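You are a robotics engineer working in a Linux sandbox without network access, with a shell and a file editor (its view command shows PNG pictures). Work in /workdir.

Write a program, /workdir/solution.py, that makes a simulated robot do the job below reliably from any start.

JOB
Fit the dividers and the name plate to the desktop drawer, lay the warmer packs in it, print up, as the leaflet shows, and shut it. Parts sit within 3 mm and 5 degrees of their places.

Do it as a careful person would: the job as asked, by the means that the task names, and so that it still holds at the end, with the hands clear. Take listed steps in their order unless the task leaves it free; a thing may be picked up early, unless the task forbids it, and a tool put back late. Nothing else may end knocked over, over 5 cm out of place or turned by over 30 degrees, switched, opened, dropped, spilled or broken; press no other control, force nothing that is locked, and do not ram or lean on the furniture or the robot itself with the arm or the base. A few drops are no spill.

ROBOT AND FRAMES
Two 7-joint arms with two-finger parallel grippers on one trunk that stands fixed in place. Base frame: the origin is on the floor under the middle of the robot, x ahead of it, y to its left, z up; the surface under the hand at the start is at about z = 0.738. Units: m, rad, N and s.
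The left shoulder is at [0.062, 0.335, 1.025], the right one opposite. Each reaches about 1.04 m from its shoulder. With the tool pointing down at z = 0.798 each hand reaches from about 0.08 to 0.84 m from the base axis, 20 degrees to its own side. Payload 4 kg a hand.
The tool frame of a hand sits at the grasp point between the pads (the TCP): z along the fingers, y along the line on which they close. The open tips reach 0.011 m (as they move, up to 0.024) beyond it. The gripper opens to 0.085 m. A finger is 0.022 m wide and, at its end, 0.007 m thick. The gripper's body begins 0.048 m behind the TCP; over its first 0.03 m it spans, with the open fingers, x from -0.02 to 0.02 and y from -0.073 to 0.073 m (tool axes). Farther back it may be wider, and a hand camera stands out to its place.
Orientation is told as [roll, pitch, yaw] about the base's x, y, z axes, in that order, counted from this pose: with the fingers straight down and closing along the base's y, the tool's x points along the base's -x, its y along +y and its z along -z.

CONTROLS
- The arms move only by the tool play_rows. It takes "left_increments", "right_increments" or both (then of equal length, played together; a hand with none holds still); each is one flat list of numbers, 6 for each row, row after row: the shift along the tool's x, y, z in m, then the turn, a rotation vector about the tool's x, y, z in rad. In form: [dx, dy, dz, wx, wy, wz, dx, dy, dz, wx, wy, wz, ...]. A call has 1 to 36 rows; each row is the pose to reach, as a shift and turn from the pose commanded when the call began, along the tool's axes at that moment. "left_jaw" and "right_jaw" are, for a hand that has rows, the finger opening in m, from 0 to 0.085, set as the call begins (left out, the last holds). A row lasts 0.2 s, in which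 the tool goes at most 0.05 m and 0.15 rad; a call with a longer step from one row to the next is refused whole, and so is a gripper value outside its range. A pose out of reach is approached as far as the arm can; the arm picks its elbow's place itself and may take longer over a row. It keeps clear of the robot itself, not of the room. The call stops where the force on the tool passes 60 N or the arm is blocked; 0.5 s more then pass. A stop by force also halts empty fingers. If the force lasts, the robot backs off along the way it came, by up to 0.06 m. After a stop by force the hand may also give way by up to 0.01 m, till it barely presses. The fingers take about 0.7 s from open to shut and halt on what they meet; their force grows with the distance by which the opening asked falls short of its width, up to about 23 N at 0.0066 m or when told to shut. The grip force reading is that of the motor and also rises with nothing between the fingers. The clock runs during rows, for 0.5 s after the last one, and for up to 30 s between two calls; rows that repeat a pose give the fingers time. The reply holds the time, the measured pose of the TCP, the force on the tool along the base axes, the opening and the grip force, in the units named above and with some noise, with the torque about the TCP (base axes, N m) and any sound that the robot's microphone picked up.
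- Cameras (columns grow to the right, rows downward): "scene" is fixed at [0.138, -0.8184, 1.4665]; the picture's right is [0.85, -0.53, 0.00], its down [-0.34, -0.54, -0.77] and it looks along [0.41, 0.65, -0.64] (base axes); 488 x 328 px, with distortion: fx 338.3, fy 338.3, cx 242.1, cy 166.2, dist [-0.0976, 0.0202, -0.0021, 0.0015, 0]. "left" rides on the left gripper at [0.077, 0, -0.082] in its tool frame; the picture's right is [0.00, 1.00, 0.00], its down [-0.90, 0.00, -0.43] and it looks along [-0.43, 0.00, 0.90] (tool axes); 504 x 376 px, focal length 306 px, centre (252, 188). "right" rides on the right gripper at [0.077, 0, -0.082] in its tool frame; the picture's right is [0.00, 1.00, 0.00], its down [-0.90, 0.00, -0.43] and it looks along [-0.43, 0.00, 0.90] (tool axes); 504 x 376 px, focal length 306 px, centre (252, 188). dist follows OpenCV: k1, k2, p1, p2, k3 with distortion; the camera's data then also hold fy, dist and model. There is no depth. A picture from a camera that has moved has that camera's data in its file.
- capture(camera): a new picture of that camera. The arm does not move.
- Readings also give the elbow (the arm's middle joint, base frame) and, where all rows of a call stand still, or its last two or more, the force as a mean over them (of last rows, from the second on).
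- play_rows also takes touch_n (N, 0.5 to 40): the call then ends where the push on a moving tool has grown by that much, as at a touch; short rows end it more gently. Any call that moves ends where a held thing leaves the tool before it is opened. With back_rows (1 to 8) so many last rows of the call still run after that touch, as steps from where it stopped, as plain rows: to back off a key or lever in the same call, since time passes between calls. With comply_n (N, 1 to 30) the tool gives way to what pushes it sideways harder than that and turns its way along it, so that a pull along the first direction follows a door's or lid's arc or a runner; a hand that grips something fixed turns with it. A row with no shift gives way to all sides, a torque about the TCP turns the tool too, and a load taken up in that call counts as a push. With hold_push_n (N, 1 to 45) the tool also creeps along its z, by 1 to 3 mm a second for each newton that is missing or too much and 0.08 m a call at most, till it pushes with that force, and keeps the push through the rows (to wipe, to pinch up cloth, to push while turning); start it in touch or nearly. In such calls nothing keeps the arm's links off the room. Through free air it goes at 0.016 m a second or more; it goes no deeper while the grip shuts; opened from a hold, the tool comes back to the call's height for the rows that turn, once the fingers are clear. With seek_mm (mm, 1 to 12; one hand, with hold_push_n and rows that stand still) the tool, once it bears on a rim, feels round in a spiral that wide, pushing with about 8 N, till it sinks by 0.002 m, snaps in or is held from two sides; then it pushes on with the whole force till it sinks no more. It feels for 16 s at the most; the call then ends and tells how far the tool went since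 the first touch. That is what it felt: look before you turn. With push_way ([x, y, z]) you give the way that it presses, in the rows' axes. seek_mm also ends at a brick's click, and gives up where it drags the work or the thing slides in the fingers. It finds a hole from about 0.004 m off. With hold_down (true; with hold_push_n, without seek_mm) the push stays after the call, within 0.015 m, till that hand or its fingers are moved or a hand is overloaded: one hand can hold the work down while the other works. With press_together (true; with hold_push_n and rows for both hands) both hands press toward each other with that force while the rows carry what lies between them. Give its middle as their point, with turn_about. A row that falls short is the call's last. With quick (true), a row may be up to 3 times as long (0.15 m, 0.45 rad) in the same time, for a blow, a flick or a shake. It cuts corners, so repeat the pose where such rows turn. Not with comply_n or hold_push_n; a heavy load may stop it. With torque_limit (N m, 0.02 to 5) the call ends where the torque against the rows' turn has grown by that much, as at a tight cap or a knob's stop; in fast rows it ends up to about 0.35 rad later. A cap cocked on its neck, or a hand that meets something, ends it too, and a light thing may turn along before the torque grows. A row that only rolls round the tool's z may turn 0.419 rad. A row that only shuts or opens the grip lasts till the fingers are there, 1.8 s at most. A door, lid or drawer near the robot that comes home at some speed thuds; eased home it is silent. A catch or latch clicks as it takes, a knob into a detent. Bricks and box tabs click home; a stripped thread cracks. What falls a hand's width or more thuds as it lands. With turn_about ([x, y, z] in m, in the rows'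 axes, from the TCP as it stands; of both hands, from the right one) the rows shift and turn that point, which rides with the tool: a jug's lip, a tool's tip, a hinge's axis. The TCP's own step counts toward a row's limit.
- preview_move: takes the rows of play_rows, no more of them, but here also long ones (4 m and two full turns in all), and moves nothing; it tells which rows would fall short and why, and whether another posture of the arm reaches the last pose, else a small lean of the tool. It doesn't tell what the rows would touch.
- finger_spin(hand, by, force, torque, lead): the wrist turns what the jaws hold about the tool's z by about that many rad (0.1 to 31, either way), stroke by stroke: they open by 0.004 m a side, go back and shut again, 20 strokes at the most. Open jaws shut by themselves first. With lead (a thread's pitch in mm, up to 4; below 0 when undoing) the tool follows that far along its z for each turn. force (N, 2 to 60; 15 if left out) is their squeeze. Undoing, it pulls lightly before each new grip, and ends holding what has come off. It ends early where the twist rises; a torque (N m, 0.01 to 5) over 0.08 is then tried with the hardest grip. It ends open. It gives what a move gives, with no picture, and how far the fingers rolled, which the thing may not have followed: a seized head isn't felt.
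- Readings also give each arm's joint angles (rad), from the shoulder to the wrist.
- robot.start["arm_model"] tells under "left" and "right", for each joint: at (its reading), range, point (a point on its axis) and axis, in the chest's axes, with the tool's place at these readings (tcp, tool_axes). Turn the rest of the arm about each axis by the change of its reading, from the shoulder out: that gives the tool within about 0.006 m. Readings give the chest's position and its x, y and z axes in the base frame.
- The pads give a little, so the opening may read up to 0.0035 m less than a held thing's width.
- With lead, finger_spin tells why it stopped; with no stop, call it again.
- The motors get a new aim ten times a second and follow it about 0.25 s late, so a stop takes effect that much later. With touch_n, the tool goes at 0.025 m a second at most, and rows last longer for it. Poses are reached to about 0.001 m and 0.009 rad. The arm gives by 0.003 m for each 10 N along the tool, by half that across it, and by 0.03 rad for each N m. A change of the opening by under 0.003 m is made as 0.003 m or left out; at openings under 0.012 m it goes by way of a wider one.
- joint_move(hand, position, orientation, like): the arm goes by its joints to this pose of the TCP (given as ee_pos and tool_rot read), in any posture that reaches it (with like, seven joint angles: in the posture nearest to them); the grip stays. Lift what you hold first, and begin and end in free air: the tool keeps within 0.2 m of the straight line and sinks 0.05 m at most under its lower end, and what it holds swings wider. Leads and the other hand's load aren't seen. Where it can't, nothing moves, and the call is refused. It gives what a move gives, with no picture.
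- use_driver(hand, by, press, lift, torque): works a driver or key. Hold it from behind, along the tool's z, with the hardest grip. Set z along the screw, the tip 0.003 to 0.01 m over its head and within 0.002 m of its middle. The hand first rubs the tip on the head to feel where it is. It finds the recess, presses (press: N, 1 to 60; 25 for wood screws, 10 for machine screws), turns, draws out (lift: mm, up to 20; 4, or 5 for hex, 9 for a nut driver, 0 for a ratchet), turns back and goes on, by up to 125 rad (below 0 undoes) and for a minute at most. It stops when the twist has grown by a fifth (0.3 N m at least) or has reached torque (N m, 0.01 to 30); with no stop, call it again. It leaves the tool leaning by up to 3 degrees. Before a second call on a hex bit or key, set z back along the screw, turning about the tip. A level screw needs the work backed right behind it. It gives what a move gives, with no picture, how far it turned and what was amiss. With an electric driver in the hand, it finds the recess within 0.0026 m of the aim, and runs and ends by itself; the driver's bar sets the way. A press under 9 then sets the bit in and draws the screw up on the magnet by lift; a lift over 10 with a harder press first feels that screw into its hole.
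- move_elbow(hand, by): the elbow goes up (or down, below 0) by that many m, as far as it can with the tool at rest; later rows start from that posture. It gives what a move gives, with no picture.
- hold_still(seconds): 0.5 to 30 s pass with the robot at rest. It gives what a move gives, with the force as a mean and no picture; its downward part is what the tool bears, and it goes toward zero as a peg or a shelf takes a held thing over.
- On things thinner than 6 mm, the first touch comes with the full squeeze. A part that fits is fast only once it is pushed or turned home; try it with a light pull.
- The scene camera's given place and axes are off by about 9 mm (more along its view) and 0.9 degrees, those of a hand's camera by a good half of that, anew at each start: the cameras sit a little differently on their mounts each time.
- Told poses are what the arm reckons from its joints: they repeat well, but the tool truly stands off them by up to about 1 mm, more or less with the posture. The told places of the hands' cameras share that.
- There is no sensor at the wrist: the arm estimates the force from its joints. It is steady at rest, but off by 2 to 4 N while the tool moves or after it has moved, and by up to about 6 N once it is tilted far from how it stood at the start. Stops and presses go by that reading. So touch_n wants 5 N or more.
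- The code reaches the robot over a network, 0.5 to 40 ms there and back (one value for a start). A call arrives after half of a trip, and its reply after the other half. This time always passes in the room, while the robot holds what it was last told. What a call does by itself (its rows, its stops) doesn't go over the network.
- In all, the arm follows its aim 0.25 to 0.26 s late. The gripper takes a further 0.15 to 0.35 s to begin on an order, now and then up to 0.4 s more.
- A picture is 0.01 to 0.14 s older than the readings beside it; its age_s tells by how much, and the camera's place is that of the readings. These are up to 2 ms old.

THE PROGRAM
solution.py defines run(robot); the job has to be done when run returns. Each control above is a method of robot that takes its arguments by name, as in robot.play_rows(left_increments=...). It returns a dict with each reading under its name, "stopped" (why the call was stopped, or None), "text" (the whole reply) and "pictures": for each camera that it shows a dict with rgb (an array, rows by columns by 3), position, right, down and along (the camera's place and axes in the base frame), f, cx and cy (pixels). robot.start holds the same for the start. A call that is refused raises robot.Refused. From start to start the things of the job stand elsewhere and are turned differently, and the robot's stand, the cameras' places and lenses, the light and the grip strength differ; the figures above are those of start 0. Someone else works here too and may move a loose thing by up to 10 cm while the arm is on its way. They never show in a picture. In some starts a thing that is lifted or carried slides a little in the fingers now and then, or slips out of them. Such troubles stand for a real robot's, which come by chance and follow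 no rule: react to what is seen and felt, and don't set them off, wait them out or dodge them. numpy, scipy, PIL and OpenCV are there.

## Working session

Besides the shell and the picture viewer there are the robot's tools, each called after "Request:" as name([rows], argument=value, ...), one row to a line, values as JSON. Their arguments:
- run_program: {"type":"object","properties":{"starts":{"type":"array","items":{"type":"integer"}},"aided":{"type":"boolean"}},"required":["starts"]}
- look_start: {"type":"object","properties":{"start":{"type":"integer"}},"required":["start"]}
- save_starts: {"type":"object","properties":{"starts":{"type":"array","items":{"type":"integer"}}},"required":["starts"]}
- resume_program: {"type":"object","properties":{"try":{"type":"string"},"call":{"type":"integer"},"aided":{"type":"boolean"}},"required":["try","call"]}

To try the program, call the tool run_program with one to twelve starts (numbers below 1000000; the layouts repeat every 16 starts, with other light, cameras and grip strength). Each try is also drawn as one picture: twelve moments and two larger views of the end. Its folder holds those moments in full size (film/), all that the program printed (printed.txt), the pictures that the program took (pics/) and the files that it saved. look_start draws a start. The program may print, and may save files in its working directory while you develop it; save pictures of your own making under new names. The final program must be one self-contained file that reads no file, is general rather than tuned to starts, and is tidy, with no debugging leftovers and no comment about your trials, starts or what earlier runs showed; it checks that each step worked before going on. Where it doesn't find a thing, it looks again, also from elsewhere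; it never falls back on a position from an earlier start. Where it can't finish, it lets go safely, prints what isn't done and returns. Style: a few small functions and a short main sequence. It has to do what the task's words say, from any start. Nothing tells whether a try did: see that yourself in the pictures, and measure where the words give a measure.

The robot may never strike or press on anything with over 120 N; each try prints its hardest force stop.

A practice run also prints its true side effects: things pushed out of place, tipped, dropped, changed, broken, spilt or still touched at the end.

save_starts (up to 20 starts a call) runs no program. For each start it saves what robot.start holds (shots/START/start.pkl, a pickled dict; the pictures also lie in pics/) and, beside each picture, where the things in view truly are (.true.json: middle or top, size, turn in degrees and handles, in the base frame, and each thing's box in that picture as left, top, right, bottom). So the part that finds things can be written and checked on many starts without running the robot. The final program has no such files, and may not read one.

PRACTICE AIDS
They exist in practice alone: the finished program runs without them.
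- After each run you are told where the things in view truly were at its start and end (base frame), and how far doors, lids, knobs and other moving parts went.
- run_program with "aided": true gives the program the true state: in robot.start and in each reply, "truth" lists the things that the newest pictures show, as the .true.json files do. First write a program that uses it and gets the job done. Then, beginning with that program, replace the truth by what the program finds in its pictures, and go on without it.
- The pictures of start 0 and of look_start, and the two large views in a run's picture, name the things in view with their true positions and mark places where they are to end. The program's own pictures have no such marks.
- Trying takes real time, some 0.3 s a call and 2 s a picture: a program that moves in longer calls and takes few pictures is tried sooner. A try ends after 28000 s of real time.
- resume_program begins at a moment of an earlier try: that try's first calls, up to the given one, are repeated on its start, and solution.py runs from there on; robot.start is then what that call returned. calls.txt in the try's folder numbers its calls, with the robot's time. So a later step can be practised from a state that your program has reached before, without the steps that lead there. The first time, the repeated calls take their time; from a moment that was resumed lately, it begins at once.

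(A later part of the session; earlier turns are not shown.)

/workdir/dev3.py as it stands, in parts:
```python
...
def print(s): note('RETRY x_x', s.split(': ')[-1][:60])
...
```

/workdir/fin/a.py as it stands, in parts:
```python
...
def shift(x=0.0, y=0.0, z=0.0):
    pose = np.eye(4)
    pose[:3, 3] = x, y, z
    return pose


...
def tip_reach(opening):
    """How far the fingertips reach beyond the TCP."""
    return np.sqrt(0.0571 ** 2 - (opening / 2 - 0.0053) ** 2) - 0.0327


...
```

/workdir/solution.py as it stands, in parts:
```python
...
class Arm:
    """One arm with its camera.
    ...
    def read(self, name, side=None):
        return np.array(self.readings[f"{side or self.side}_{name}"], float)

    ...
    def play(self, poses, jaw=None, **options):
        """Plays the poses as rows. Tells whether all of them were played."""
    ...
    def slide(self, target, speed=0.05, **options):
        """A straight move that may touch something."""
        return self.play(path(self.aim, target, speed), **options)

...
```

View /workdir/my/d1.png

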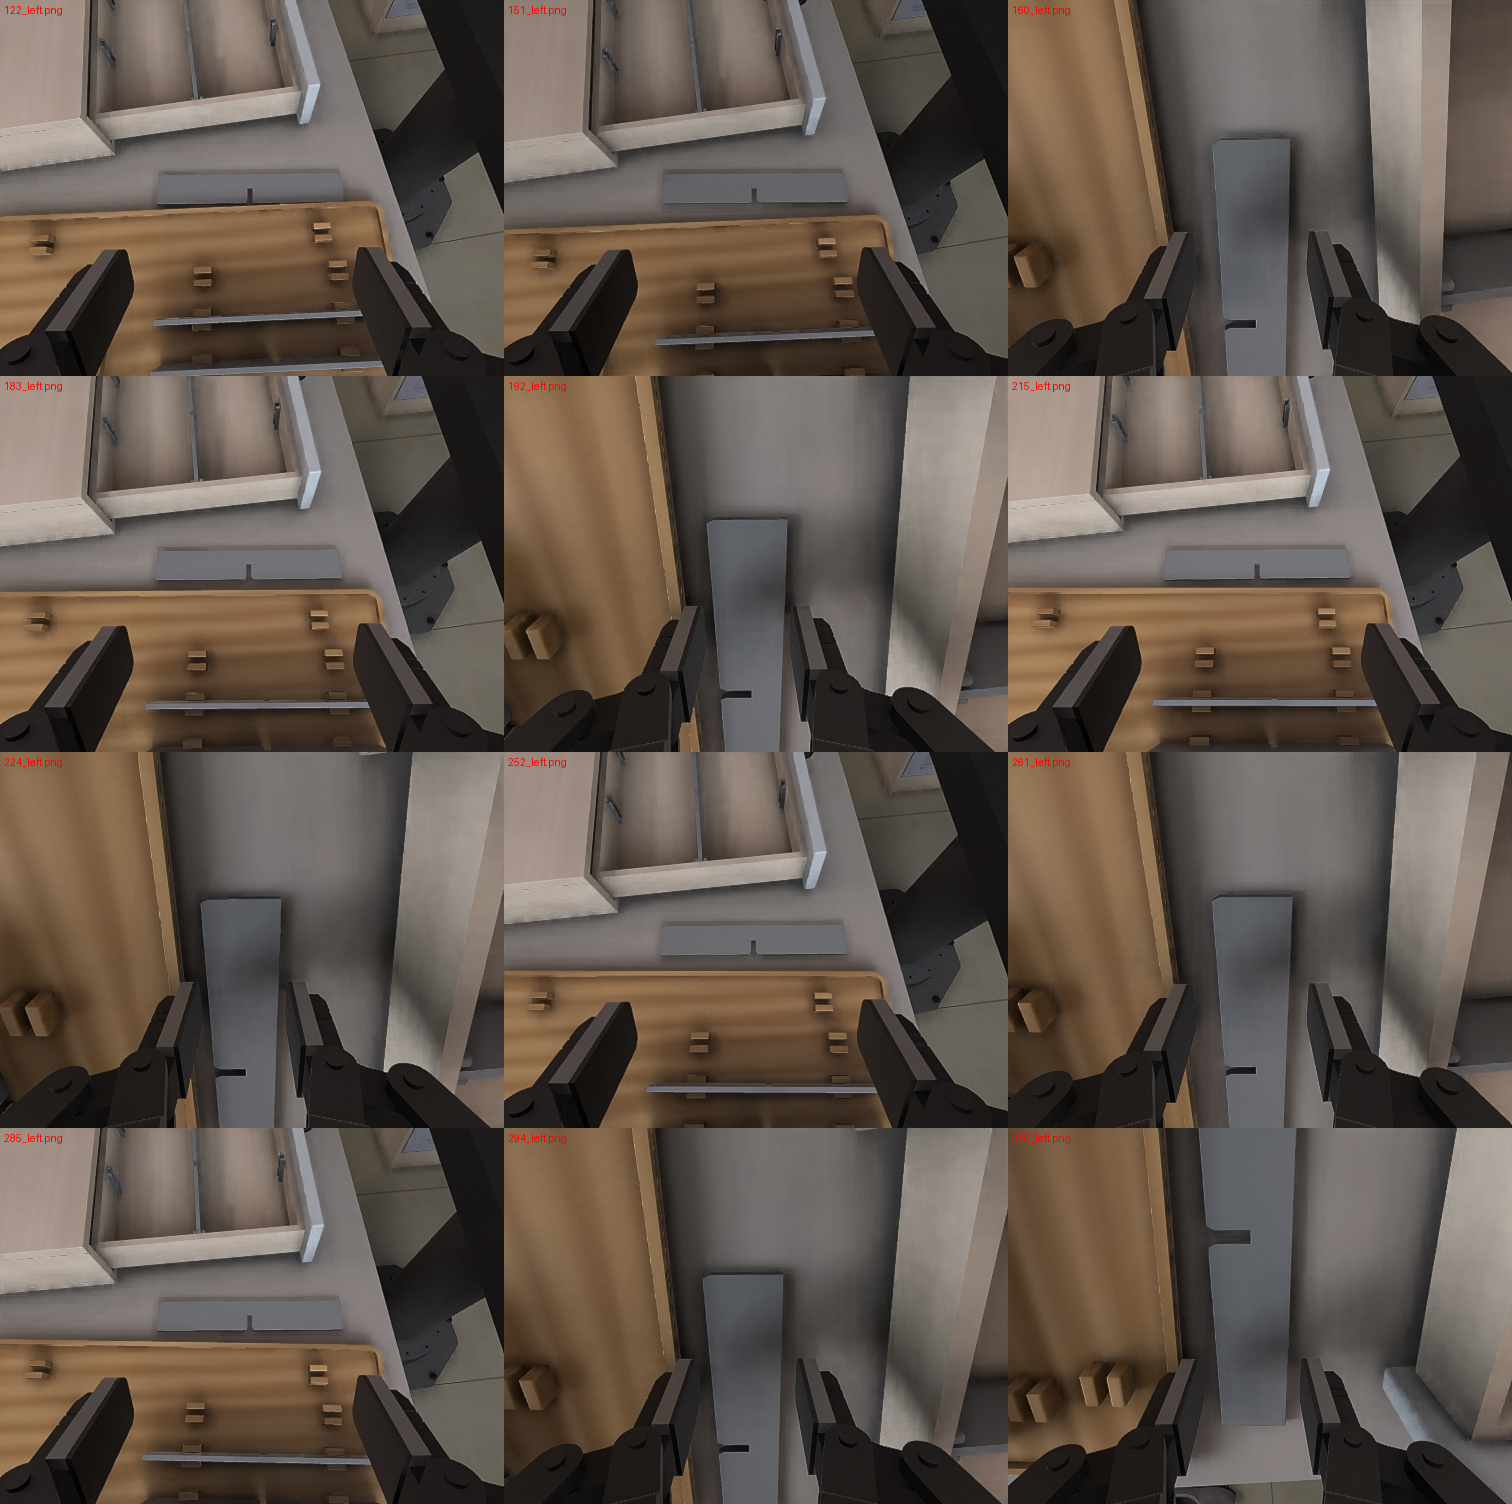

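```bash
cd /workdir && sed -n 100,400p runs/083_start101/calls.txt | awk '{printf "%s:%s:%s ", $1,$2,substr($4,1,1)}'; echo; cat fin/c.py
```

```text
100:207.2:p 101:207.3:c 102:212.5:p 103:214.0:p 104:217.8:p 105:219.9:p 106:221.8:p 107:223.0:p 108:225.1:p 109:226.6:p 110:228.1:p 111:231.7:p 112:234.9:p 113:235.0:c 114:238.9:p 115:242.7:p 116:242.8:c 117:245.0:p 118:245.0:c 119:247.0:p 120:247.0:c 121:270.8:p 122:270.8:c 123:272.6:p 124:272.6:c 125:274.4:p 126:274.5:c 127:281.1:p 128:282.5:p 129:282.5:c 130:284.2:p 131:284.2:c 132:285.9:p 133:288.7:p 134:290.0:p 135:292.0:p 136:293.1:p 137:295.2:p 138:296.9:p 139:298.5:p 140:300.8:p 141:304.1:p 142:304.1:c 143:307.9:p 144:311.8:p 145:311.8:c 146:314.0:p 147:314.1:c 148:316.0:p 149:316.0:c 150:339.7:p 151:339.7:c 152:341.4:p 153:341.5:c 154:343.3:p 155:343.3:c 156:350.0:p 157:351.4:p 158:351.4:c 159:353.1:p 160:353.1:c 161:354.7:p 162:357.2:p 163:357.9:p 164:359.4:p 165:360.6:p 166:362.6:p 167:364.6:p 168:366.1:p 169:368.4:p 170:371.7:p 171:371.8:c 172:375.6:p 173:379.4:p 174:379.4:c 175:381.6:p 176:381.7:c 177:383.6:p 178:383.7:c 179:406.5:p 180:406.5:c 181:408.3:p 182:408.3:c 183:410.1:p 184:410.1:c 185:416.8:p 186:418.1:p 187:418.1:c 188:420.2:p 189:420.2:c 190:421.9:p 191:424.3:p 192:426.1:p 193:429.6:p 194:431.2:p 195:434.9:p 196:436.5:p 197:438.4:p 198:439.6:p 199:441.7:p 200:443.2:p 201:444.8:p 202:448.3:p 203:452.4:p 204:454.1:p 205:454.1:c 206:457.9:p 207:461.8:p 208:461.8:c 209:464.1:p 210:464.1:c 211:466.0:p 212:466.1:c 213:490.8:p 214:490.8:c 215:492.6:p 216:492.6:c 217:494.4:p 218:494.4:c 219:501.3:p 220:502.6:p 221:502.6:c 222:504.3:p 223:504.4:c 224:506.0:p 225:508.5:p 226:509.8:p 227:511.9:p 228:513.5:p 229:515.6:p 230:517.3:p 231:518.9:p 232:521.2:p 233:522.1:p 234:525.4:p 235:525.4:c 236:529.3:p 237:533.1:p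 238:534.0:p 239:534.1:c 240:536.3:p 241:536.3:c 242:538.3:p 243:538.3:c 244:562.7:p 245:562.8:c 246:564.5:p 247:564.6:c 248:566.4:p 249:566.4:c 250:573.6:p 251:575.0:p 252:575.0:c 253:577.1:p 254:577.1:c 255:578.8:p 256:581.1:p 257:582.3:p 258:583.8:p 259:584.9:p 260:587.0:p 261:588.7:p 262:590.3:p 263:592.6:p 264:595.9:p 265:595.9:c 266:599.8:p 267:603.6:p 268:603.7:c 269:605.9:p 270:605.9:c 271:607.9:p 272:607.9:c 273:631.7:p 274:631.7:c 275:633.5:p 276:633.5:c 277:635.3:p 278:635.3:c 279:641.9:p 280:643.2:p 281:643.3:c 282:644.9:p 283:645.0:c 284:646.6:p 285:648.7:p 286:649.8:p 287:651.4:p 288:652.5:p 289:654.6:p 290:656.5:p 291:658.0:p 292:660.4:p 293:663.6:p 294:663.7:c 295:667.6:p 296:671.4:p 297:671.4:c 298:673.7:p 299:673.7:c 300:675.6:p 301:675.7:c 302:699.9:p 303:699.9:c 304:701.7:p 305:701.7:c 306:703.5:p 307:703.5:c 308:710.5:p 309:711.8:p 310:711.9:c 311:713.7:p 312:713.8:c 313:715.4:p 314:717.5:p 315:718.6:p 316:720.2:p 317:721.3:p 318:723.4:p 319:725.2:p 320:726.8:p 321:729.1:p 322:732.4:p 323:732.4:c 324:736.2:p 325:740.1:p 326:740.1:c 327:742.3:p 328:742.4:c 329:744.3:p 330:744.4:c 331:767.3:p 332:767.4:c 333:769.1:p 334:769.2:c 335:771.0:p 336:771.0:c 337:776.1:p 338:777.6:p 339:781.5:p 340:784.1:p 341:786.0:p 342:787.2:p 343:789.3:p 344:790.9:p 345:792.4:p 346:795.9:p 347:799.2:p 348:799.2:c 349:803.1:p 350:806.9:p 351:807.8:p 352:807.9:c 353:810.1:p 354:810.1:c 355:812.1:p 356:812.1:c 357:835.8:p 358:835.8:c 359:837.5:p 360:837.6:c 361:839.4:p 362:839.4:c 363:846.3:p 364:847.6:p 365:847.7:c 366:849.4:p 367:849.4:c 368:851.0:p 369:854.2:p 370:855.3:p 371:857.6:p 372:859.1:p 373:861.2:p 374:863.0:p 375:866.3:p 376:869.6:p 377:869.6:c 378:873.5:p 379:882.0:p 380:885.2:p 381:885.2:c 382:887.0:p 383:887.1:c 384:888.8:p 385:891.0:p 386:892.5:p 387:894.0:p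 388:896.6:p 389:899.7:p 390:904.6:p 391:909.6:p 392:915.1:p 393:916.5:p 394:917.8:p 395:917.9:c 396:918.2:c 397:921.0:p 398:922.9:p 399:923.0:c 400:925.8:p 
# ---------------------------------------------------------------- moving

DOWN = turn(y=PI)                               # the tool with its fingers down, at yaw 0
CAMERA_TILT = 0.4425
CAMERA = shift(0.077, 0, -0.082) @ turn(y=-CAMERA_TILT) @ turn(z=PI / 2)
WIDE = 0.085                                    # the fingers' widest opening
WRIST, FOREARM, UPPER_ARM = 0.31, 0.315, 0.42   # from the TCP to the wrist, on to the elbow, and on to the shoulder
ARM_LENGTH = 0.722                              # the most that is asked from the shoulder to the wrist
EASY_JOINTS = [0, 0.3, 0, 1.6, 0, 1.25, 0]      # elbow up, fingers down, nothing twisted


def yaw_and_lean(tool):
    """Splits a tool's orientation into a turn about the vertical (0 to 2 pi) and a lean."""
    axis = np.cross([0, 0, -1], tool[:3, 2])
    size = np.linalg.norm(axis)
    lean = axis / (size + 1e-12) * np.arctan2(size, -tool[2, 2])
    return heading(turn(*-lean) @ tool @ DOWN) % (2 * PI), lean


def path(start, end, speed):
    """Rows from start to end that ease in and out. The yaw never passes 0, near which the wrist's range ends."""
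    (yaw, lean), (last_yaw, last_lean) = yaw_and_lean(start), yaw_and_lean(end)
    way, spin = end[:3, 3] - start[:3, 3], last_yaw - yaw
    rows = max(np.linalg.norm(way) / (0.2 * speed), (abs(spin) + np.linalg.norm(last_lean - lean)) / 0.14)
    count = int(np.ceil(rows)) + (2 if rows > 0.3 else 0)
    steps = np.minimum(np.minimum(np.arange(count), np.arange(count)[::-1]) + 1, 3) if count else np.ones(1)
    return [shift(*(start[:3, 3] + s * way)) @ turn(*(lean + s * (last_lean - lean))) @ turn(z=yaw + s * spin) @ DOWN
            for s in np.cumsum(steps) / steps.sum()]


def viewpoint(point, distance, yaw, slant):
    """The tool pose whose camera looks down at the point, slanted toward yaw."""
    camera = shift(*point) @ turn(z=yaw) @ turn(y=-slant) @ DOWN @ turn(z=PI / 2) @ shift(z=-distance)
    return camera @ np.linalg.inv(CAMERA)


class Arm:
    """One arm with its camera.

    It keeps the pose last commanded (aim), from which rows are counted, and small corrections to what it is told:
    of the whole arm, so that both arms agree (base), and of the camera on the hand (mount).
    """

    def __init__(self, robot, side, readings):
        self.robot, self.side, self.readings = robot, side, readings
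        self.sign = 1 if side == "left" else -1
        self.base, self.mount = np.eye(4), np.eye(4)
        self.aim = self.pose
        self.load = None
        self.shoulder = np.add(robot.start["chest position"], robot.start["arm_model"][side]["point"][1])
        self.rest = shift(0.45, 0.44 * self.sign, self.shoulder[2]) @ turn(z=PI) @ DOWN

    def read(self, name, side=None):
        return np.array(self.readings[f"{side or self.side}_{name}"], float)

    def pose_of(self, side):
        roll, pitch, yaw = self.read("tool_rot", side)
        return self.base @ shift(*self.read("ee_pos", side)) @ turn(z=yaw) @ turn(y=pitch) @ turn(x=roll) @ DOWN

    @property
    def pose(self):
        return self.pose_of(self.side)

    def hand_of(self, side):
        return Thing("hand", hand_shape(float(self.read("opening", side))), self.pose_of(side))

    @property
    def hand(self):
        return self.hand_of(self.side)

    def reaches(self, tool, spare=0.0):
        return 0.28 < np.linalg.norm(apply(tool, [0, 0, -WRIST]) - self.shoulder) < ARM_LENGTH - spare

    def at_ease(self, tool):
        """Whether the arm gets there without its elbow passing over the shoulder, which would wind it up."""
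        forearm = apply(tool, [0, 0, -WRIST]) - self.shoulder - [0, 0, UPPER_ARM]
        return self.reaches(tool, 0.01) and np.linalg.norm(forearm) > 0.39

    def wrist_bend(self, tool):
        """How far the wrist has to bend, with the elbow in the best place."""
        way = apply(tool, [0, 0, -WRIST]) - self.shoulder
        length = np.linalg.norm(way)
        at_wrist = np.arccos(np.clip((length ** 2 + FOREARM ** 2 - UPPER_ARM ** 2) / (2 * length * FOREARM), -1, 1))
        return np.arccos(tool[:3, 2] @ way / length) - at_wrist

    def easy_yaw(self, point):
        """The tool's yaw over the point with the wrist in the middle of its range."""
        return PI + np.arctan2(point[1] - self.shoulder[1], point[0] - self.shoulder[0])

    def leant(self, tool, point, angle):
        """The tool pose, tipped about the point so that the wrist comes nearer to the shoulder."""
        axis = np.cross(np.subtract(point, self.shoulder), [0, 0, 1])
        return shift(*point) @ turn(*(angle * axis / np.linalg.norm(axis))) @ np.linalg.inv(shift(*point)) @ tool

    def call(self, control, **details):
        try:
            reply = control(**details)
        except self.robot.Refused as refusal:
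            raise Trouble(f"a move of the {self.side} arm is refused") from refusal
        self.readings.update(reply)
        return reply

    def play(self, poses, jaw=None, **options):
        """Plays the poses as rows. Tells whether all of them were played."""
        for first in range(0, len(poses), 36):
            chunk = poses[first:first + 36]
            order = {f"{self.side}_increments": [float(v) for p in chunk for v in to_six(between(self.aim, p))]}
            if jaw is not None:
                order[f"{self.side}_jaw"] = float(np.clip(jaw, 0, WIDE))
            reply = self.call(self.robot.play_rows, **order, **options)
            if reply["stopped"] or "out of reach" in reply["text"]:
                self.aim = self.pose
                if "left the tool" in reply["text"]:
                    self.forget_load()
                    raise Trouble("it slipped out of the fingers")
                return False
            self.aim = chunk[-1]
        return True

    def slide(self, target, speed=0.05, **options):
        """A straight move that may touch something."""
        return self.play(path(self.aim, target, speed), **options)

    def move(self, target, speed=0.22, jaw=None):
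        """A straight move through free air, checked against the measured pose."""
        for _ in range(4):
            self.play(path(self.aim, target, speed) + [target], jaw)
            miss = to_six(between(target, self.pose))
            if np.linalg.norm(miss[:3]) < 0.0015 and np.linalg.norm(miss[3:]) < 0.013:
                self.aim = self.aim @ from_six(0.3 * to_six(between(self.aim, self.pose)))
                return
            self.aim = self.pose
            if self.readings["stopped"]:
                raise Trouble(f"the {self.side} hand meets something")
        raise OutOfReach(f"the {self.side} hand does not get to {np.round(target[:3, 3], 3)}")

    def approach(self, target):
        """A slow move between things, which is to touch none of them."""
        if not self.slide(target, 0.025, touch_n=8):
            raise Trouble(f"the {self.side} fingers meet something")

    def rise(self, z, **options):
        if self.aim[2, 3] < z - 0.002:
            self.move(at_height(self.aim, z), **options)

    def travel(self, target, clear, **options):
        """Goes to the target without coming lower on the way across than the height clear."""
        above = at_height(target, max(clear, target[2, 3]))
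        self.rise(clear)
        try:
            self.move(above, **options)
        except OutOfReach:
            self.park(0.12)
            self.move(above, **options)
        if target[2, 3] < clear:
            self.move(target, **options)

    def grip(self, opening):
        """Sets the fingers, waits for them and gives their opening."""
        self.play([self.aim] * 3, opening)
        return float(self.read("opening"))

    def forget_load(self):
        """Notes where the held thing was when it left the fingers."""
        if self.load:
            self.load.thing.pose, self.load = self.pose @ np.linalg.inv(self.load.hold), None

    def release(self, opening):
        self.forget_load()
        return self.grip(opening)

    def unwind(self):
        """Goes to rest by the joints, so that each of them ends near the middle of its range."""
        with contextlib.suppress(Trouble):
            self.call(self.robot.joint_move, hand=self.side, position=self.rest[:3, 3].tolist(),
                      orientation=[0, 0, PI], like=EASY_JOINTS)
            self.aim = self.pose

    def park(self, speed=0.22):
        if not np.allclose(self.aim, self.rest, atol=0.02):
            with contextlib.suppress(OutOfReach):
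                self.rise(self.rest[2, 3] - 0.08, speed=speed)
                self.move(self.rest, speed)
            if abs(self.read("joint angles") - EASY_JOINTS).max() > 1.3 and self.aim[2, 3] > self.rest[2, 3] - 0.12:
                self.unwind()

    def look_at(self, point, distance, yaw, slant, clear):
        """A view of the point, from as near to the given viewpoint as the arm gets."""
        wanted = viewpoint(point, distance, yaw, slant)
        tools = [self.leant(wanted, point, lean) for lean in sorted(span(0.88, 0.04), key=abs)]
        with contextlib.suppress(OutOfReach):
            self.travel(next(filter(self.at_ease, tools), wanted), clear, jaw=WIDE)
        return self.look()

    def look(self):
        picture = self.robot.capture(camera=self.side)["pictures"][self.side]
        return View(picture, self, {side: self.hand_of(side) for side in ("left", "right")})
```

```bash
cd /workdir && grep -n -A22 "^def tip_reach" fin/*.py | cut -c1-170; grep -n -i "tray" fin/a.py | cut -c1-200; cat > ex20.py <<'E'


def run(robot):
    arm = Arm.__new__(Arm)
    arm.robot, arm.side, arm.readings, arm.sign = robot, "left", dict(robot.start), 1
    arm.base, arm.mount, arm.load = np.eye(4), np.eye(4), None
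    arm.aim = arm.pose
    def show(tag):
        r = arm.readings
        print(tag, r["left_ee_pos"], r["left_tool_rot"], r["left_ft_force"], r["left_torque"], r["left_opening"], str(r["stopped"])[:40])
    show("start")
    top, op = arm.pose, float(arm.read("opening"))
    for k in range(3):
        arm.slide(top @ shift(z=0.0165), 0.008, touch_n=7); show("feel")
        arm.slide(arm.pose @ shift(z=tip_reach(op) - tip_reach(0.036)), 0.008); show("back")
        arm.play([arm.aim] * 3); show("still")
        arm.slide(top); arm.play([arm.aim] * 2); show("top")
    for z in np.arange(0.003, 0.016, 0.0015):
        arm.slide(top @ shift(z=z), 0.008); arm.play([arm.aim] * 3); show("z %.4f" % z)
        if abs(arm.read("ft_force")[2]) > 14: break
    arm.slide(top)
E
cat fin/[a-z].py ex20.py > solution.py
```

```text
fin/a.py:260:def tip_reach(opening):
fin/a.py-261-    """How far the fingertips reach beyond the TCP."""
fin/a.py-262-    return np.sqrt(0.0571 ** 2 - (opening / 2 - 0.0053) ** 2) - 0.0327
fin/a.py-263-
fin/a.py-264-
fin/a.py-265-@functools.cache
fin/a.py-266-def hand_points(opening):
fin/a.py-267-    """Points on the fingers, the gripper's body and its camera, in the tool's frame."""
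fin/a.py-268-    inner, tip = opening / 2, tip_reach(opening)
fin/a.py-269-    profile = np.array([(0, 7), (4, 8), (8, 11), (13, 13), (22, 13), (30, 14), (37, 21), (43, 26), (54, 32)]) / 1000
fin/a.py-270-    fingers = [(x * (0.011 + back / 4), side * (inner + share * thick), tip - back) for back, thick in profile
fin/a.py-271-               for x in span(1, 1 / 3) for side in (1, -1) for share in (0, 0.3, 0.65, 1)]
fin/a.py-272-    bars = (-0.02, -0.048, 0.073), (0.02, -0.048, 0.073), (-0.04, -0.08, 0.04), (0.095, -0.07, 0.045)
fin/a.py-273-    return np.array(fingers + [(x, y, z) for x, z, half in bars for y in np.linspace(-half, half, 7)])
fin/a.py-274-
fin/a.py-275-
fin/a.py-276-def hand_shape(opening):
fin/a.py-277-    inner, tip = opening / 2, tip_reach(opening)
fin/a.py-278-    fingers = [b for s in (1, -1) for b in (
fin/a.py-279-        box(-0.014, 0.014, s * (inner - 0.002), s * (inner + 0.016), tip - 0.04, tip + 0.003),
fin/a.py-280-        box(-0.022, 0.022, s * (inner - 0.002), s * 0.075, -0.07, tip - 0.034))]
fin/a.py-281-    return Shape(fingers + [box(-0.04, 0.04, -0.06, 0.06, -0.3, -0.05)], edges=NO_EDGES)
fin/a.py-282-
168:TRAY_FLOOR = 0.006                              # over the table
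211:def tray_boxes():
212:    """The divider tray about the middle of its foot."""
214:    return [box(-x, x, -y, y, 0, TRAY_FLOOR)] + [b for s in (1, -1) for b in (
219:    """The blocks that keep a part upright in the tray."""
238:FLOORS = (TABLE_Z, TABLE_Z + TRAY_FLOOR, 0, 2 * PACK.half[2], DIVIDER_TOP, WALL_TOP, CASE_TOP)
243:# The parts in their stands, in the divider tray's frame.
247:FULL_TRAY = Shape(tray_boxes(), placed(STANDS))
248:TRAY = Shape(tray_boxes() + [b for part in STANDS for b in stand_boxes(part)])
```

Request:
resume_program(try="083_start101", call=161)

```text
start 101: the program ran to its end; ended at 393 s after 32 calls; force stops 0; side effects: none; picture: runs/084_start101/film.png
truly, at the start (base frame, m): long divider middle [0.538, 0.266, 0.769], turned -3.0 degrees; short divider middle [0.461, 0.306, 0.769], turned -3.0 degrees; short divider middle [0.463, 0.341, 0.769], turned -3.0 degrees; short divider middle [0.465, 0.376, 0.769], turned -3.0 degrees; name plate middle [0.614, 0.352, 0.771], turned -93.0 degrees; foot warmer pack middle [0.453, -0.324, 0.763], turned -84.0 degrees; foot warmer pack middle [0.55, -0.407, 0.763], turned -85.0 degrees; foot warmer pack middle [0.642, -0.401, 0.763], turned 96.0 degrees; foot warmer pack middle [0.729, -0.308, 0.763], turned -83.0 degrees; hand warmer pack middle [0.458, -0.412, 0.763], turned -91.0 degrees; hand warmer pack middle [0.545, -0.319, 0.763], turned 91.0 degrees; hand warmer pack middle [0.637, -0.313, 0.763], turned -90.0 degrees; hand warmer pack middle [0.734, -0.396, 0.763], turned -89.0 degrees; warmer tray middle [0.593, -0.36, 0.752], turned -87.0 degrees; desktop drawer middle [0.488, -0.041, 0.774], slid to 0.2 (shut 0.0, open 0.2); divider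 tray middle [0.542, 0.326, 0.756], turned -93.0 degrees
truly, at the end (base frame, m): long divider middle [0.525, -0.038, 0.78], turned -87.0 degrees; short divider middle [0.47, 0.212, 0.749], turned -3.0 degrees; short divider middle [0.463, 0.341, 0.769], turned -3.0 degrees; short divider middle [0.465, 0.376, 0.769], turned -3.0 degrees; name plate middle [0.614, 0.352, 0.771], turned -93.0 degrees; foot warmer pack middle [0.453, -0.324, 0.763], turned -84.0 degrees; foot warmer pack middle [0.55, -0.407, 0.763], turned -85.0 degrees; foot warmer pack middle [0.642, -0.401, 0.763], turned 96.0 degrees; foot warmer pack middle [0.729, -0.308, 0.763], turned -83.0 degrees; hand warmer pack middle [0.458, -0.412, 0.763], turned -91.0 degrees; hand warmer pack middle [0.545, -0.319, 0.763], turned 91.0 degrees; hand warmer pack middle [0.637, -0.313, 0.763], turned -90.0 degrees; hand warmer pack middle [0.734, -0.396, 0.763], turned -89.0 degrees; divider tray middle [0.542, 0.327, 0.756], turned -93.0 degrees; desktop drawer middle [0.49, -0.041, 0.774], slid to 0.1989 (shut 0.0, open 0.2); desktop drawer unit middle [0.729, -0.027, 0.783], turned -87.0 degrees
truly, parts that move: desktop drawer slides from 0 (shut) to 200 (open) mm: 200 at the start, 198.9 to 200 on the way, 198.9 at the end
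start [0.5246, 0.2096, 0.7804] [0.0, -0.003, 3.084] [-1.1, 0.6, 2.1] [0.08, -0.09, -0.11] 0.0352 None
feel [0.5249, 0.209, 0.774] [-0.005, -0.002, 3.086] [-0.7, -1.7, 3.5] [0.42, -0.05, -0.07] 0.0352 stopped in row 9 (left hand): the force 
back [0.525, 0.2092, 0.7741] [-0.003, 0.0, 3.086] [-0.4, -1.3, 2.9] [0.41, -0.06, -0.09] 0.0352 None
still [0.525, 0.2091, 0.7741] [-0.003, 0.0, 3.086] [-0.3, -1.3, 3.0] [0.45, -0.1, -0.09] 0.0352 None
top [0.5238, 0.2104, 0.7803] [0.005, 0.005, 3.079] [-0.2, -1.6, 1.1] [0.29, -0.08, -0.04] 0.0352 None
feel [0.524, 0.2101, 0.7743] [0.003, 0.004, 3.079] [-1.3, 1.1, 0.2] [0.03, -0.16, 0.01] 0.0352 stopped in row 9 (left hand): the force 
back [0.5242, 0.21, 0.7743] [0.003, 0.005, 3.079] [-1.2, 1.1, -0.4] [0.01, -0.16, 0.02] 0.0352 None
still [0.5242, 0.21, 0.7743] [0.003, 0.005, 3.079] [-1.0, 1.1, -0.4] [-0.01, -0.13, 0.01] 0.0352 None
top [0.5244, 0.2098, 0.7804] [0.002, -0.005, 3.087] [-2.2, 0.4, 2.4] [0.18, -0.29, -0.11] 0.0352 None
feel [0.5245, 0.2096, 0.7742] [0.0, -0.005, 3.087] [-1.6, 1.2, 3.7] [0.05, -0.24, -0.11] 0.0352 stopped in row 9 (left hand): the force 
back [0.5247, 0.2095, 0.7742] [0.002, -0.005, 3.087] [-1.4, 1.2, 3.5] [0.04, -0.25, -0.14] 0.0352 None
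still [0.5247, 0.2095, 0.7742] [0.002, -0.005, 3.087] [-1.4, 1.2, 3.4] [0.05, -0.25, -0.12] 0.0352 None
top [0.5245, 0.2097, 0.78] [0.002, -0.005, 3.079] [-0.5, -1.7, 0.6] [0.37, -0.04, -0.21] 0.0352 None
z 0.0030 [0.5247, 0.2097, 0.7777] [0.002, -0.005, 3.079] [-0.9, 0.6, 1.1] [0.03, -0.12, -0.18] 0.0352 None
z 0.0045 [0.5248, 0.2094, 0.7758] [0.002, -0.004, 3.079] [-0.1, 1.9, 1.2] [-0.16, 0.14, -0.05] 0.0352 None
z 0.0060 [0.5249, 0.2096, 0.7744] [0.002, -0.005, 3.079] [1.1, 1.4, 1.2] [-0.03, 0.29, 0.0] 0.0352 None
z 0.0075 [0.5249, 0.2095, 0.7744] [0.0, -0.004, 3.08] [0.6, 1.1, 3.8] [0.05, 0.24, 0.02] 0.0352 None
z 0.0090 [0.525, 0.2094, 0.7742] [-0.003, -0.002, 3.08] [-0.7, 1.2, 7.7] [0.16, 0.27, 0.08] 0.0355 None
z 0.0105 [0.525, 0.2093, 0.7741] [-0.005, -0.002, 3.08] [-1.2, 1.3, 9.7] [0.23, 0.26, 0.08] 0.0355 None
z 0.0120 [0.5252, 0.2092, 0.774] [-0.008, -0.002, 3.082] [-2.2, 1.4, 13.5] [0.34, 0.27, 0.11] 0.0355 None
z 0.0135 [0.5253, 0.2091, 0.774] [-0.01, 0.0, 3.08] [-1.6, 1.2, 15.0] [0.37, 0.29, 0.08] 0.0355 None
```

```bash
cd /workdir && sed -n 150,259p fin/a.py
```

```text
def inside(points, things):
    """Whether any of the points lies within one of the things."""
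    for thing in things:
        own, boxes = apply(np.linalg.inv(thing.pose), points)[:, None], thing.shape.boxes
        boxes = boxes[((own.max(0) > boxes[:, 0]) & (own.min(0) < boxes[:, 1])).all(1)]
        if ((own > boxes[:, 0]) & (own < boxes[:, 1])).all(2).any():
            return True
    return False


# Sizes in the drawer's frame: origin in the middle of its floor, x toward its back, z up.
INNER_X, INNER_Y, WALL, WALL_TOP = 0.0953, 0.1803, 0.0068, 0.034
FRONT_X, FRONT_TOP, GUIDE_TOP, DIVIDER_TOP = -0.114, 0.0535, 0.031, 0.032
GUIDES_Y = (-0.09, 0.0, 0.09)
HOLDER_Y, HOLDER_FLOOR, HOLDER_TOP = -0.120, 0.009, 0.030
HANDLE_X, HANDLE_Z, HANDLE_BAR = -0.134, 0.018, 0.008
TABLE_Z, TRAVEL, CASE_X, CASE_TOP = -0.017, 0.200, 0.098, 0.055

TRAY_FLOOR = 0.006                              # over the table
DIAMOND = np.array([0.0023, 0, 0.01])           # the middle of a pack's printed diamond, from the pack's own
NO_EDGES = (np.zeros((0, 3)), np.zeros((0, 3)))


def drawer_shape(*parts):
    x, y = INNER_X, INNER_Y
    body, guides = [box(-x, x, -y, y, -0.005, 0)], []
    holder = [box(-0.1205, FRONT_X, HOLDER_Y - 0.034, HOLDER_Y + 0.034, 0.004, HOLDER_FLOOR)]
    for s in (1, -1):
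        body += [box(-x - WALL, x + WALL, s * y, s * (y + WALL), -0.005, WALL_TOP),
                 box(s * x, s * (x + WALL), -y, y, -0.005, WALL_TOP)]
        for near, far in ((0.0024, 0.0059), (-0.0024, -0.0059)):
            guides += [box(near, far, s * y, s * (y - 0.0045), 0, GUIDE_TOP)]
            guides += [box(s * x, s * (x - 0.0045), g + near, g + far, 0, GUIDE_TOP) for g in GUIDES_Y]
        holder += [box(-0.1205, -0.1187, HOLDER_Y + s * 0.034, HOLDER_Y + s * 0.0265, 0.004, HOLDER_TOP),
                   box(-0.1187, FRONT_X, HOLDER_Y + s * 0.034, HOLDER_Y + s * 0.031, 0.004, HOLDER_TOP)]
    return Shape(body, [box(FRONT_X, -x - WALL, -0.1975, 0.1975, -0.013, FRONT_TOP)], guides + placed(parts), holder)


def divider_boxes(length, slots, side):
    """A divider about its middle, with flared slots of half its height in its upper (1) or lower (-1) side."""
    boxes = [box(-length / 2, length / 2, -0.002, 0.002, 0, -side * 0.016)]
    for half_width, low, high in ((0.0024, 0, 0.0135), (0.004, 0.0135, 0.016)):
        cuts = [-length / 2] + [s + d for s in slots for d in (-half_width, half_width)] + [length / 2]
        boxes += [box(a, b, -0.002, 0.002, side * low, side * high) for a, b in zip(cuts[::2], cuts[1::2])]
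    return boxes


def pack_shape():
    """A pack about its middle, x toward the top of its print. It is measured by the printed diamond."""
    corners = np.array([(1, 0, 0), (0, 1, 0), (-1, 0, 0), (0, -1, 0), (1, 0, 0)]) * (0.0191, 0.0232, 0) + DIAMOND
    return Shape([box(-0.043, 0.043, -0.028, 0.028, -0.01, 0.01)], step=0.0015, edges=line_edges([corners], 17))


def pads_shape():
    """The edges of the wide open fingers that the hand's own camera sees well, in the tool's frame."""
    flank = [(0.011, 0.0497, -0.002), (0.011, 0.0497, -0.0262), (0.011, 0.0444, -0.0262), (0.011, 0.0444, 0.01)]
    rubber = [(0.008, 0.043, 0.0115), (-0.011, 0.043, 0.0115), (-0.011, 0.043, -0.0262)]
    return Shape([box(-0.011, 0.011, s * 0.043, s * 0.0497, -0.0262, 0.0115) for s in (1, -1)], step=0.0005,
                 edges=line_edges([np.multiply(line, (1, s, 1)) for line in (flank, rubber) for s in (1, -1)], 36))


def tray_boxes():
    """The divider tray about the middle of its foot."""
    x, y, rim = 0.1925, 0.09, 0.005
    return [box(-x, x, -y, y, 0, TRAY_FLOOR)] + [b for s in (1, -1) for b in (
        box(-x, x, s * y, s * (y - rim), 0, 0.01), box(s * x, s * (x - rim), -y, y, 0, 0.01))]


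def stand_boxes(part):
    """The blocks that keep a part upright in the tray."""
    start, end = {LONG: (0.125, 0.139), SHORT: (0.0545, 0.0685), PLATE: (0, 0.02)}[part.shape]
    block = box(start, end, 0.0025, 0.0075, -0.018, -0.005)
    return [np.sort(apply(part.pose, block * (x, y, 1)), 0) for x in (1, -1) for y in (1, -1)]


DRAWER = drawer_shape()
CASE = Shape([box(0, 0.215, -0.2, 0.2, CASE_TOP - 0.0095, CASE_TOP)]
             + [box(0, 0.215, s * 0.2, s * 0.1905, TABLE_Z, CASE_TOP) for s in (1, -1)])
LONG = Shape(divider_boxes(0.359, GUIDES_Y, 1), step=0.002)
SHORT = Shape(divider_boxes(0.189, [0.0], -1), step=0.002)
PLATE = Shape([box(-0.03, 0.03, -0.0015, 0.0015, -0.018, 0.018)], step=0.001)
PACK = pack_shape()
BLANK = Shape([box(-0.0378, 0.0378, -0.0272, 0.0272, -0.0087, 0.0087)], step=0.002)   # a pack whose print is hidden
PADS = pads_shape()

# The table with the hollows of the unit filled, and the levels on which a part can lie flat, in the drawer's frame.
TABLE = Shape([box(-1, 1, -1, 1, TABLE_Z - 0.3, TABLE_Z - 0.001), box(FRONT_X, CASE_X, -0.187, 0.187, TABLE_Z, -0.001),
               box(CASE_X, 0.313, -0.2, 0.2, TABLE_Z, CASE_TOP - 0.001)], edges=NO_EDGES)
FLOORS = (TABLE_Z, TABLE_Z + TRAY_FLOOR, 0, 2 * PACK.half[2], DIVIDER_TOP, WALL_TOP, CASE_TOP)

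# The turns that bring each of a thing's sides to the top.
SIDES = [turn(x * PI / 2, y * PI / 2).round() for x, y in ((0, 0), (1, 0), (0, 1), (2, 0), (-1, 0), (0, -1))]

# The parts in their stands, in the divider tray's frame.
STANDS = ([Thing("long divider", LONG, shift(0, -0.06, 0.022))]
          + [Thing("short divider", SHORT, shift(-0.08, y, 0.022)) for y in (-0.025, 0.01, 0.045)]
          + [Thing("name plate", PLATE, shift(0.07, 0.03, 0.024) @ turn(z=PI / 2))])
FULL_TRAY = Shape(tray_boxes(), placed(STANDS))
TRAY = Shape(tray_boxes() + [b for part in STANDS for b in stand_boxes(part)])

# Where things go, in the drawer's frame.
DIVIDER_SEATS = ([Thing("long divider", LONG, shift(0, 0, 0.016) @ turn(z=PI / 2))]
                 + [Thing("short divider", SHORT, shift(0, y, 0.016)) for y in GUIDES_Y[::-1]])
PACK_SEATS = [Thing(name, PACK, shift(x, y, 0.01))
              for name, x in (("foot warmer pack", 0.0485), ("hand warmer pack", -0.0485))
              for y in (0.1355, 0.045, -0.045, -0.1355)]
PLATE_SEAT = Thing("name plate", PLATE, shift(-0.1163, HOLDER_Y, HOLDER_FLOOR + 0.018) @ turn(z=PI / 2))
DIVIDED_DRAWER = drawer_shape(*DIVIDER_SEATS)
```

```bash
cd /workdir && cat fin/d.py; cat dev3.py | head -80; cat ex12.py; cat r.sh
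```

```text
# ---------------------------------------------------------------- the drawer

AT_STOP = 0.0018                                # how near to a stop the drawer has to be seen


class Bench:
    """The two arms, and what is known of the things before them."""

    def __init__(self, robot):
        readings = dict(robot.start)
        self.left, self.right = Arm(robot, "left", readings), Arm(robot, "right", readings)
        self.drawer, self.case = Thing("drawer", DRAWER, None), Thing("case", CASE, None)
        self.tray = Thing("tray", TRAY, None)
        self.waiting = list(STANDS)             # parts that are still in their stands
        self.packs = []                         # packs that lie about
        self.colours = {}                       # those seen on the wrappers of each kind of pack
        self.fitted = []                        # seats that are filled
        self.loose = None                       # the thing that is being handled
        self.surveyed = None                    # views from before it was picked

    def height(self, z):
        """The height in the base frame of a level in the drawer's frame."""
        return self.drawer.pose[2, 3] + z

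    @property
    def opening(self):
        return np.clip(between(self.drawer.pose, self.case.pose)[0, 3] - CASE_X + TRAVEL, 0, TRAVEL)

    def align_case(self):
        self.case.pose = self.drawer.pose @ shift(between(self.drawer.pose, self.case.pose)[0, 3])

    def contents(self):
        """The case and all that has been put in the drawer, where they now are."""
        return [self.case] + [seat.at(self.drawer.pose @ seat.pose) for seat in self.fitted]

    def tick_off(self, seat):
        self.fitted.append(seat)
        self.loose = None

    def place_tray(self, pose):
        self.tray.pose = pose
        self.waiting = [part.at(pose @ part.pose) for part in STANDS[len(STANDS) - len(self.waiting):]]

    def other(self, arm):
        return self.right if arm is self.left else self.left

    def known(self):
        return [self.drawer, self.tray] + self.contents() + self.waiting

    def obstacles(self):
        return self.known() + self.packs + [Thing("table", TABLE, self.drawer.pose)]

    def view_drawer(self, arm, point, distance, yaw=PI, slant=0.0):
        """A view of a point that is given in the drawer's frame."""
        frame = self.drawer.pose
        return arm.look_at(apply(frame, point), distance, heading(frame) + yaw, slant, self.height(0.11))

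    def look_round(self, arm, thing, distance):
        """Views of a thing from above and from both its long sides."""
        point = np.r_[thing.pose[:2, 3], min(thing.pose[2, 3], self.height(WALL_TOP))]
        yaws = heading(thing.pose) % PI + np.array([-0.5, 0.5, 1.5]) * PI
        across = yaws[abs(yaws - arm.easy_yaw(point)).argmin()]
        return [arm.look_at(point, distance, across, slant, self.height(0.11)) for slant in (-0.35, 0.03, 0.42)]


def find_drawer(bench):
    """Seeks the drawer anywhere before the robot, at about a table's height. Gives the view that shows it."""
    arm, drawer, case = bench.right, bench.drawer, bench.case
    for x, y in ((0.55, 0.03), (0.5, -0.1), (0.5, 0.2), (0.62, 0.0)):
        drawer.pose = shift(x, y, 0.756)
        view = arm.look_at(drawer.pose[:3, 3], 0.45, PI, 0, 0)
        case.pose = drawer.pose @ shift(CASE_X - 0.04)
        if search(drawer, [view], (0.12, 0.2, 0.01, 0, 0, 0.5), ON_TABLE, [case]) > 0.55:
            case.pose = drawer.pose @ shift(CASE_X - 0.07)
            search(case, [view], (0.08, 0, 0, 0, 0, 0), ALONG_X)
            return view
    raise Trouble("the drawer is not to be seen")


def calibrate_on_drawer(bench, arm, views):
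    """Looks at the drawer from several sides, which tells both its place and the camera's on the hand."""
    near = 0.05 * arm.sign
    sides = ((0, 0.31, PI, -0.4), (0, 0.28, PI, 0.35),
             (near - 0.09, 0.25, 1.5 * PI, CAMERA_TILT), (near + 0.09, 0.25, 0.5 * PI, CAMERA_TILT))
    views = views + [bench.view_drawer(arm, (-0.015, y, 0.02), *standpoint) for y, *standpoint in sides]
    share = calibrate(arm, bench.drawer, views, [bench.case])
    bench.align_case()
    search(bench.case, views, (0.02, 0, 0, 0, 0, 0), ALONG_X, [bench.drawer])
    if share < 0.75:
        raise Trouble(f"the {arm.side} camera's views of the drawer do not agree")
    return bench.drawer.pose


def measure_drawer(bench, views, others=()):
    """Brings the drawer's pose up to date: it slides at a light touch. Tells whether it was found."""
    kept, slid = bench.drawer.at(bench.drawer.pose), bench.drawer.at(bench.drawer.pose)
    others = bench.contents() + list(others)
    shares = fit(kept, views, SLIDING, others), search(slid, views, (0.015, 0.002, 0, 0, 0, 0), SLIDING, others) - 0.05
    if max(shares) > 0.5:
        bench.drawer.pose = (kept, slid)[np.argmax(shares)].pose
    return max(shares) > 0.5


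def follow_unit(bench, view):
    """Finds the drawer and its case again after the whole unit has been shifted."""
    moved = bench.drawer.at(bench.drawer.pose)
    if search(moved, [view], (0.1, 0.1, 0, 0, 0, 0.3), SLIDING, [bench.case]) < 0.55:
        raise Trouble("the drawer is not where it was")
    bench.drawer.pose, bench.case.pose = moved.pose, moved.pose @ between(bench.drawer.pose, bench.case.pose)
    search(bench.case, [view], (0.05, 0, 0, 0, 0, 0), ALONG_X)


def look_over(bench, arm, others=()):
    """Measures the drawer and its case from above. Gives the view."""
    view = bench.view_drawer(arm, (FRONT_X + bench.opening / 2, 0, 0.03), 0.3, slant=-0.1)
    if not measure_drawer(bench, [view], others):
        follow_unit(bench, view)
    bench.align_case()
    fit(bench.case, [view], ALONG_X, [bench.drawer])
    return view


def at_handle(bench, arm, way=0.0, back=0.0):
    """The tool's pose on the handle, or so far back from it, once the drawer has slid in by way."""
    bar = bench.drawer.pose @ shift(HANDLE_X + way, 0, HANDLE_Z)
    return bar @ turn(y=-0.5) @ turn(z=arm.sign * PI / 2) @ DOWN @ shift(z=0.008 - back - tip_reach(HANDLE_BAR))


def ease_to_stop(bench, arm, way):
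    """Slides the held drawer by about way, the last of it in small steps, till the hand feels the stop."""
    def moved():
        return (arm.pose - at_handle(bench, arm))[:3, 3] @ inward

    inward, sense = bench.drawer.pose[:3, 0], np.sign(way)
    try:
        if abs(way) > 0.025:
            arm.slide(at_handle(bench, arm, way - sense * 0.025), 0.025, touch_n=40)
        for beyond in np.arange(-0.001, 0.014, 0.0015):
            arm.slide(at_handle(bench, arm, way + sense * beyond), 0.008)
            to_go, force = abs(way) - abs(moved()), -sense * arm.read("ft_force") @ inward
            if force > (6 if to_go < 0.0015 else 42) or to_go < -0.004:
                break
    finally:
        bench.drawer.pose = bench.drawer.pose @ shift(moved())


def slide_drawer(bench, opening):
    """Takes the drawer by its handle and eases it to one of its stops, so that the catch cannot snatch it."""
    if abs(bench.opening - opening) < AT_STOP:
        return
    arm = bench.left if apply(bench.drawer.pose, (-0.3, 0, 0))[1] < 0 and not bench.left.load else bench.right
    bench.other(arm).park()
    arm.travel(at_handle(bench, arm, back=0.03), bench.height(0.11), jaw=0.016)
    arm.approach(at_handle(bench, arm))
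    if abs(arm.grip(0) - HANDLE_BAR) > 0.004:
        raise Trouble("the handle is not in the fingers")
    ease_to_stop(bench, arm, bench.opening - opening)
    arm.slide(at_handle(bench, arm), 0.008)
    arm.grip(0.016)
    arm.slide(at_handle(bench, arm, back=0.03), 0.03)
    look_over(bench, arm)
    arm.park()
    if abs(bench.opening - opening) > AT_STOP:
        raise Trouble("the drawer does not go all the way")



_FITS = []
_look = Arm.look
def _look2(self):
    v = _look(self); v.call = len(_REC.log) - 1
    return v
Arm.look = _look2
def _sh(t):
    n = [k for k, v in globals().items() if v is t.shape and k.isupper()]
    return (t.name, n[0] if n else None, None if t.pose is None else t.pose.copy())
_depth = [0]
def _wrapfit(name):
    f = globals()[name]
    def g(thing, views, *a, **k):
        before = _sh(thing); _depth[0] += 1; t0 = _tm.process_time()
        try: share = f(thing, views, *a, **k)
        finally: _depth[0] -= 1
        if not _depth[0]:
            n = 2 if name == 'search' else 1
            _FITS.append(dict(at=len(_REC.log), kind=name, before=before, after=thing.pose.copy(), share=share, args=a[:n],
                              others=[_sh(t) for t in (a[n] if len(a) > n else k.get('others', ()))], secs=_tm.process_time() - t0,
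                              views=[(v.call, v.arm.base @ v.told, v.arm.mount.copy()) for v in views], by=_sys._getframe(1).f_code.co_name))
        return share
    globals()[name] = g
_wrapfit('fit'); _wrapfit('search')
_run3 = run
def run(robot):
    try: _run3(robot)
    finally: _pk.dump(_FITS, open('fits.pkl', 'wb'))

_SEATS = DIVIDER_SEATS + PACK_SEATS + [PLATE_SEAT]
def _enc(x):
    if isinstance(x, Thing):
        return ('seat', _SEATS.index(x)) if x in _SEATS else ('thing', x.name, _sh(x)[1], _enc(x.pose))
    if isinstance(x, View): return ('view', getattr(x, 'run', None), x.call)
    if isinstance(x, Grasp): return ('grasp', _enc(list(x)))
    if isinstance(x, np.ndarray): return ('np', x.tolist())
    if isinstance(x, list): return [_enc(v) for v in x]
    if isinstance(x, (Arm, Bench)): return {k: _enc(v) for k, v in vars(x).items() if k not in ('robot', 'readings')}
    return x.item() if isinstance(x, np.generic) else x
def _dec(x, old=None):
    if isinstance(x, list): return [_dec(v) for v in x]
    if isinstance(x, dict):
        for k, v in x.items(): setattr(old, k, _dec(v, getattr(old, k, None)))
        return old
    if isinstance(x, tuple) and x[0] == 'dict': return x[1]
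    if isinstance(x, tuple) and x[0] == 'grasp': return Grasp(*_dec(x[1]))
    if isinstance(x, tuple) and x[0] == 'view':
        import base64, zlib
        v = View(_pk.loads(zlib.decompress(base64.b64decode(x[3]))), _BENCH[0].left, {}); v.run, v.call = x[1:3]; return v
    if isinstance(x, tuple): return _SEATS[x[1]] if x[0] == 'seat' else np.array(x[1]) if x[0] == 'np' else Thing(x[1], globals()[x[2]], _dec(x[3]))
    return x
_BENCH = []; _STEP = [0]; _RESUME = None; _nest = [0]
def _snap(bench, kind):
    rd = {k: v for k, v in bench.left.readings.items() if k not in ('pictures', 'truth', 'text')}
    open('snaps.txt', 'a').write(repr((len(_REC.log) - 1, kind, _STEP[0], _enc(bench), {k: np.asarray(v).tolist() for k, v in rd.items()})) + '\n')
_persist, _let_go = persist, let_go
def let_go(bench):
    _snap(bench, 'let_go'); _let_go(bench)
def persist(bench, task, step, *d):
    _STEP[0] += 1
    if _RESUME and not _RESUME[2] <= _STEP[0] < _RESUME[2] + _RESUME[5] or _STEP[0] in globals().get('_SKIP', ()): return True
    if _RESUME and _STEP[0] == _RESUME[2]:
        _BENCH[:] = [bench]; _dec(_RESUME[3], bench)
        for a in (bench.left, bench.right): a.load = a.load and a.load._replace(thing=bench.loose)
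        for a in (bench.left, bench.right): note('calibrated', a.side, 1, a.mount, bench.drawer.pose)
        if _RESUME[1] == 'let_go': let_go(bench)
    _BENCH[:] = [bench]
    def w(bench, *d):
        _snap(bench, 'step'); return step(bench, *d)
    return _persist(bench, task, w, *d)
def _after(name, what):
    f = globals()[name]
    def g(*a):
        r = f(*a); note(*what(r, *a)); return r
    globals()[name] = g
_after('calibrate_on_drawer', lambda r, b, arm, v: ('calibrated', arm.side, 1, arm.mount, b.drawer.pose))
_after('study_pack', lambda r, b, arm, p: ('studied', between(b.drawer.pose, p.pose)[:3, 3] * 1e3, 'tilt %.0f' % np.degrees(np.arccos(min(1, p.pose[2, 2])))))
_after('study_part', lambda r, b, p: ('FALLEN', p.name, between(b.drawer.pose, p.pose)))
_after('drag_clear', lambda r, b, arm, p, s: ('drag', p.name[:4], between(b.drawer.pose, p.pose)[:3, 3] * 1e3))

# dev only: opens the fingers once per step while carrying, to exercise the recovery
_travel = Arm.travel; _dropped = set(); _SEED = 0; _ONLY = range(99); _LAST = 99; _RISE = 0.4; _TILT = 0; _FRAC = (0.2, 0.95)
def _travel2(arm, target, clear, **o):
    import sys
    if not (arm.load and sys._getframe(1).f_code.co_name in ('seat_part', 'carry_pack')) or _STEP[0] in _dropped or _STEP[0] not in _ONLY:
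        return _travel(arm, target, clear, **o)
    _dropped.add(_STEP[0]); rng = np.random.default_rng(int(abs(target[0, 3]) * 1e3) + round(1000 * _SEED) + 77 * _STEP[0])
    tilt = rng.normal(0, _TILT), rng.normal(0, 0.6 * _TILT)
    if rng.random() < _RISE:
        z = arm.aim[2, 3] + rng.uniform(0.2, 1) * (clear - arm.aim[2, 3]); arm.slide(at_height(arm.aim, z) @ turn(*np.multiply(tilt, 0.6))); note('DROP rise', z - arm.load.pick[2, 3])
        arm.release(arm.read("opening") + 0.006)
    else:
        arm.rise(clear); rows = path(arm.aim, at_height(target, clear), o['speed']); k = max(3, int(rng.uniform(*_FRAC) * len(rows)))
        rows = [r @ turn(*np.multiply(tilt, min(1, (i + 1) / 10))) for i, r in enumerate(rows)]
        arm.play(rows[:k - 2]); note('DROP travel', k / len(rows))
        with contextlib.suppress(Trouble): arm.play(rows[k - 2:k + 2], arm.read("opening") + 0.008)
        arm.forget_load()
    raise Trouble("dev drop")
Arm.travel = _travel2
R=${1:-$(ls runs | tail -1)}; grep -v 'calib\|dev drop\|did not lie print\|miss None' runs/$R/notes.txt | sed 's/RETRY x_x/R:/; s/ warmer pack//' | cut -c1-130
```

```bash
cd /workdir && cp keep_final.py solution.py; ls runs/083_start96/pics/*.png | xargs -n1 basename | sort -n | awk -F_ '$1<400 && $1>70' | sed 's/_left.png/l/; s/_right.png/r/' | tr '\n' ' '
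```

```text
082l 083r 086r 091l 092r 097l 100l 102l 104l 107l 110l 127r 131l 133l 135l 138l 140l 142l 145l 148l 161r 166l 168l 171l 174l 176l 178l 181l 183l 195r 200r 215r 218l 220l 222l 225l 227l 229l 242r 245l 247l 249l 252l 254l 256l 259l 261l 274r 278r 280r 294r 295l 298l 302r 303l 307l 309l 311l 313l 317l 319l 329l 330r 333r 338l 339r 343l 345l 347l 349l 352l 354l 365l 366r 369r 373l 374r 379r 382r 385r 387r 395r 
```

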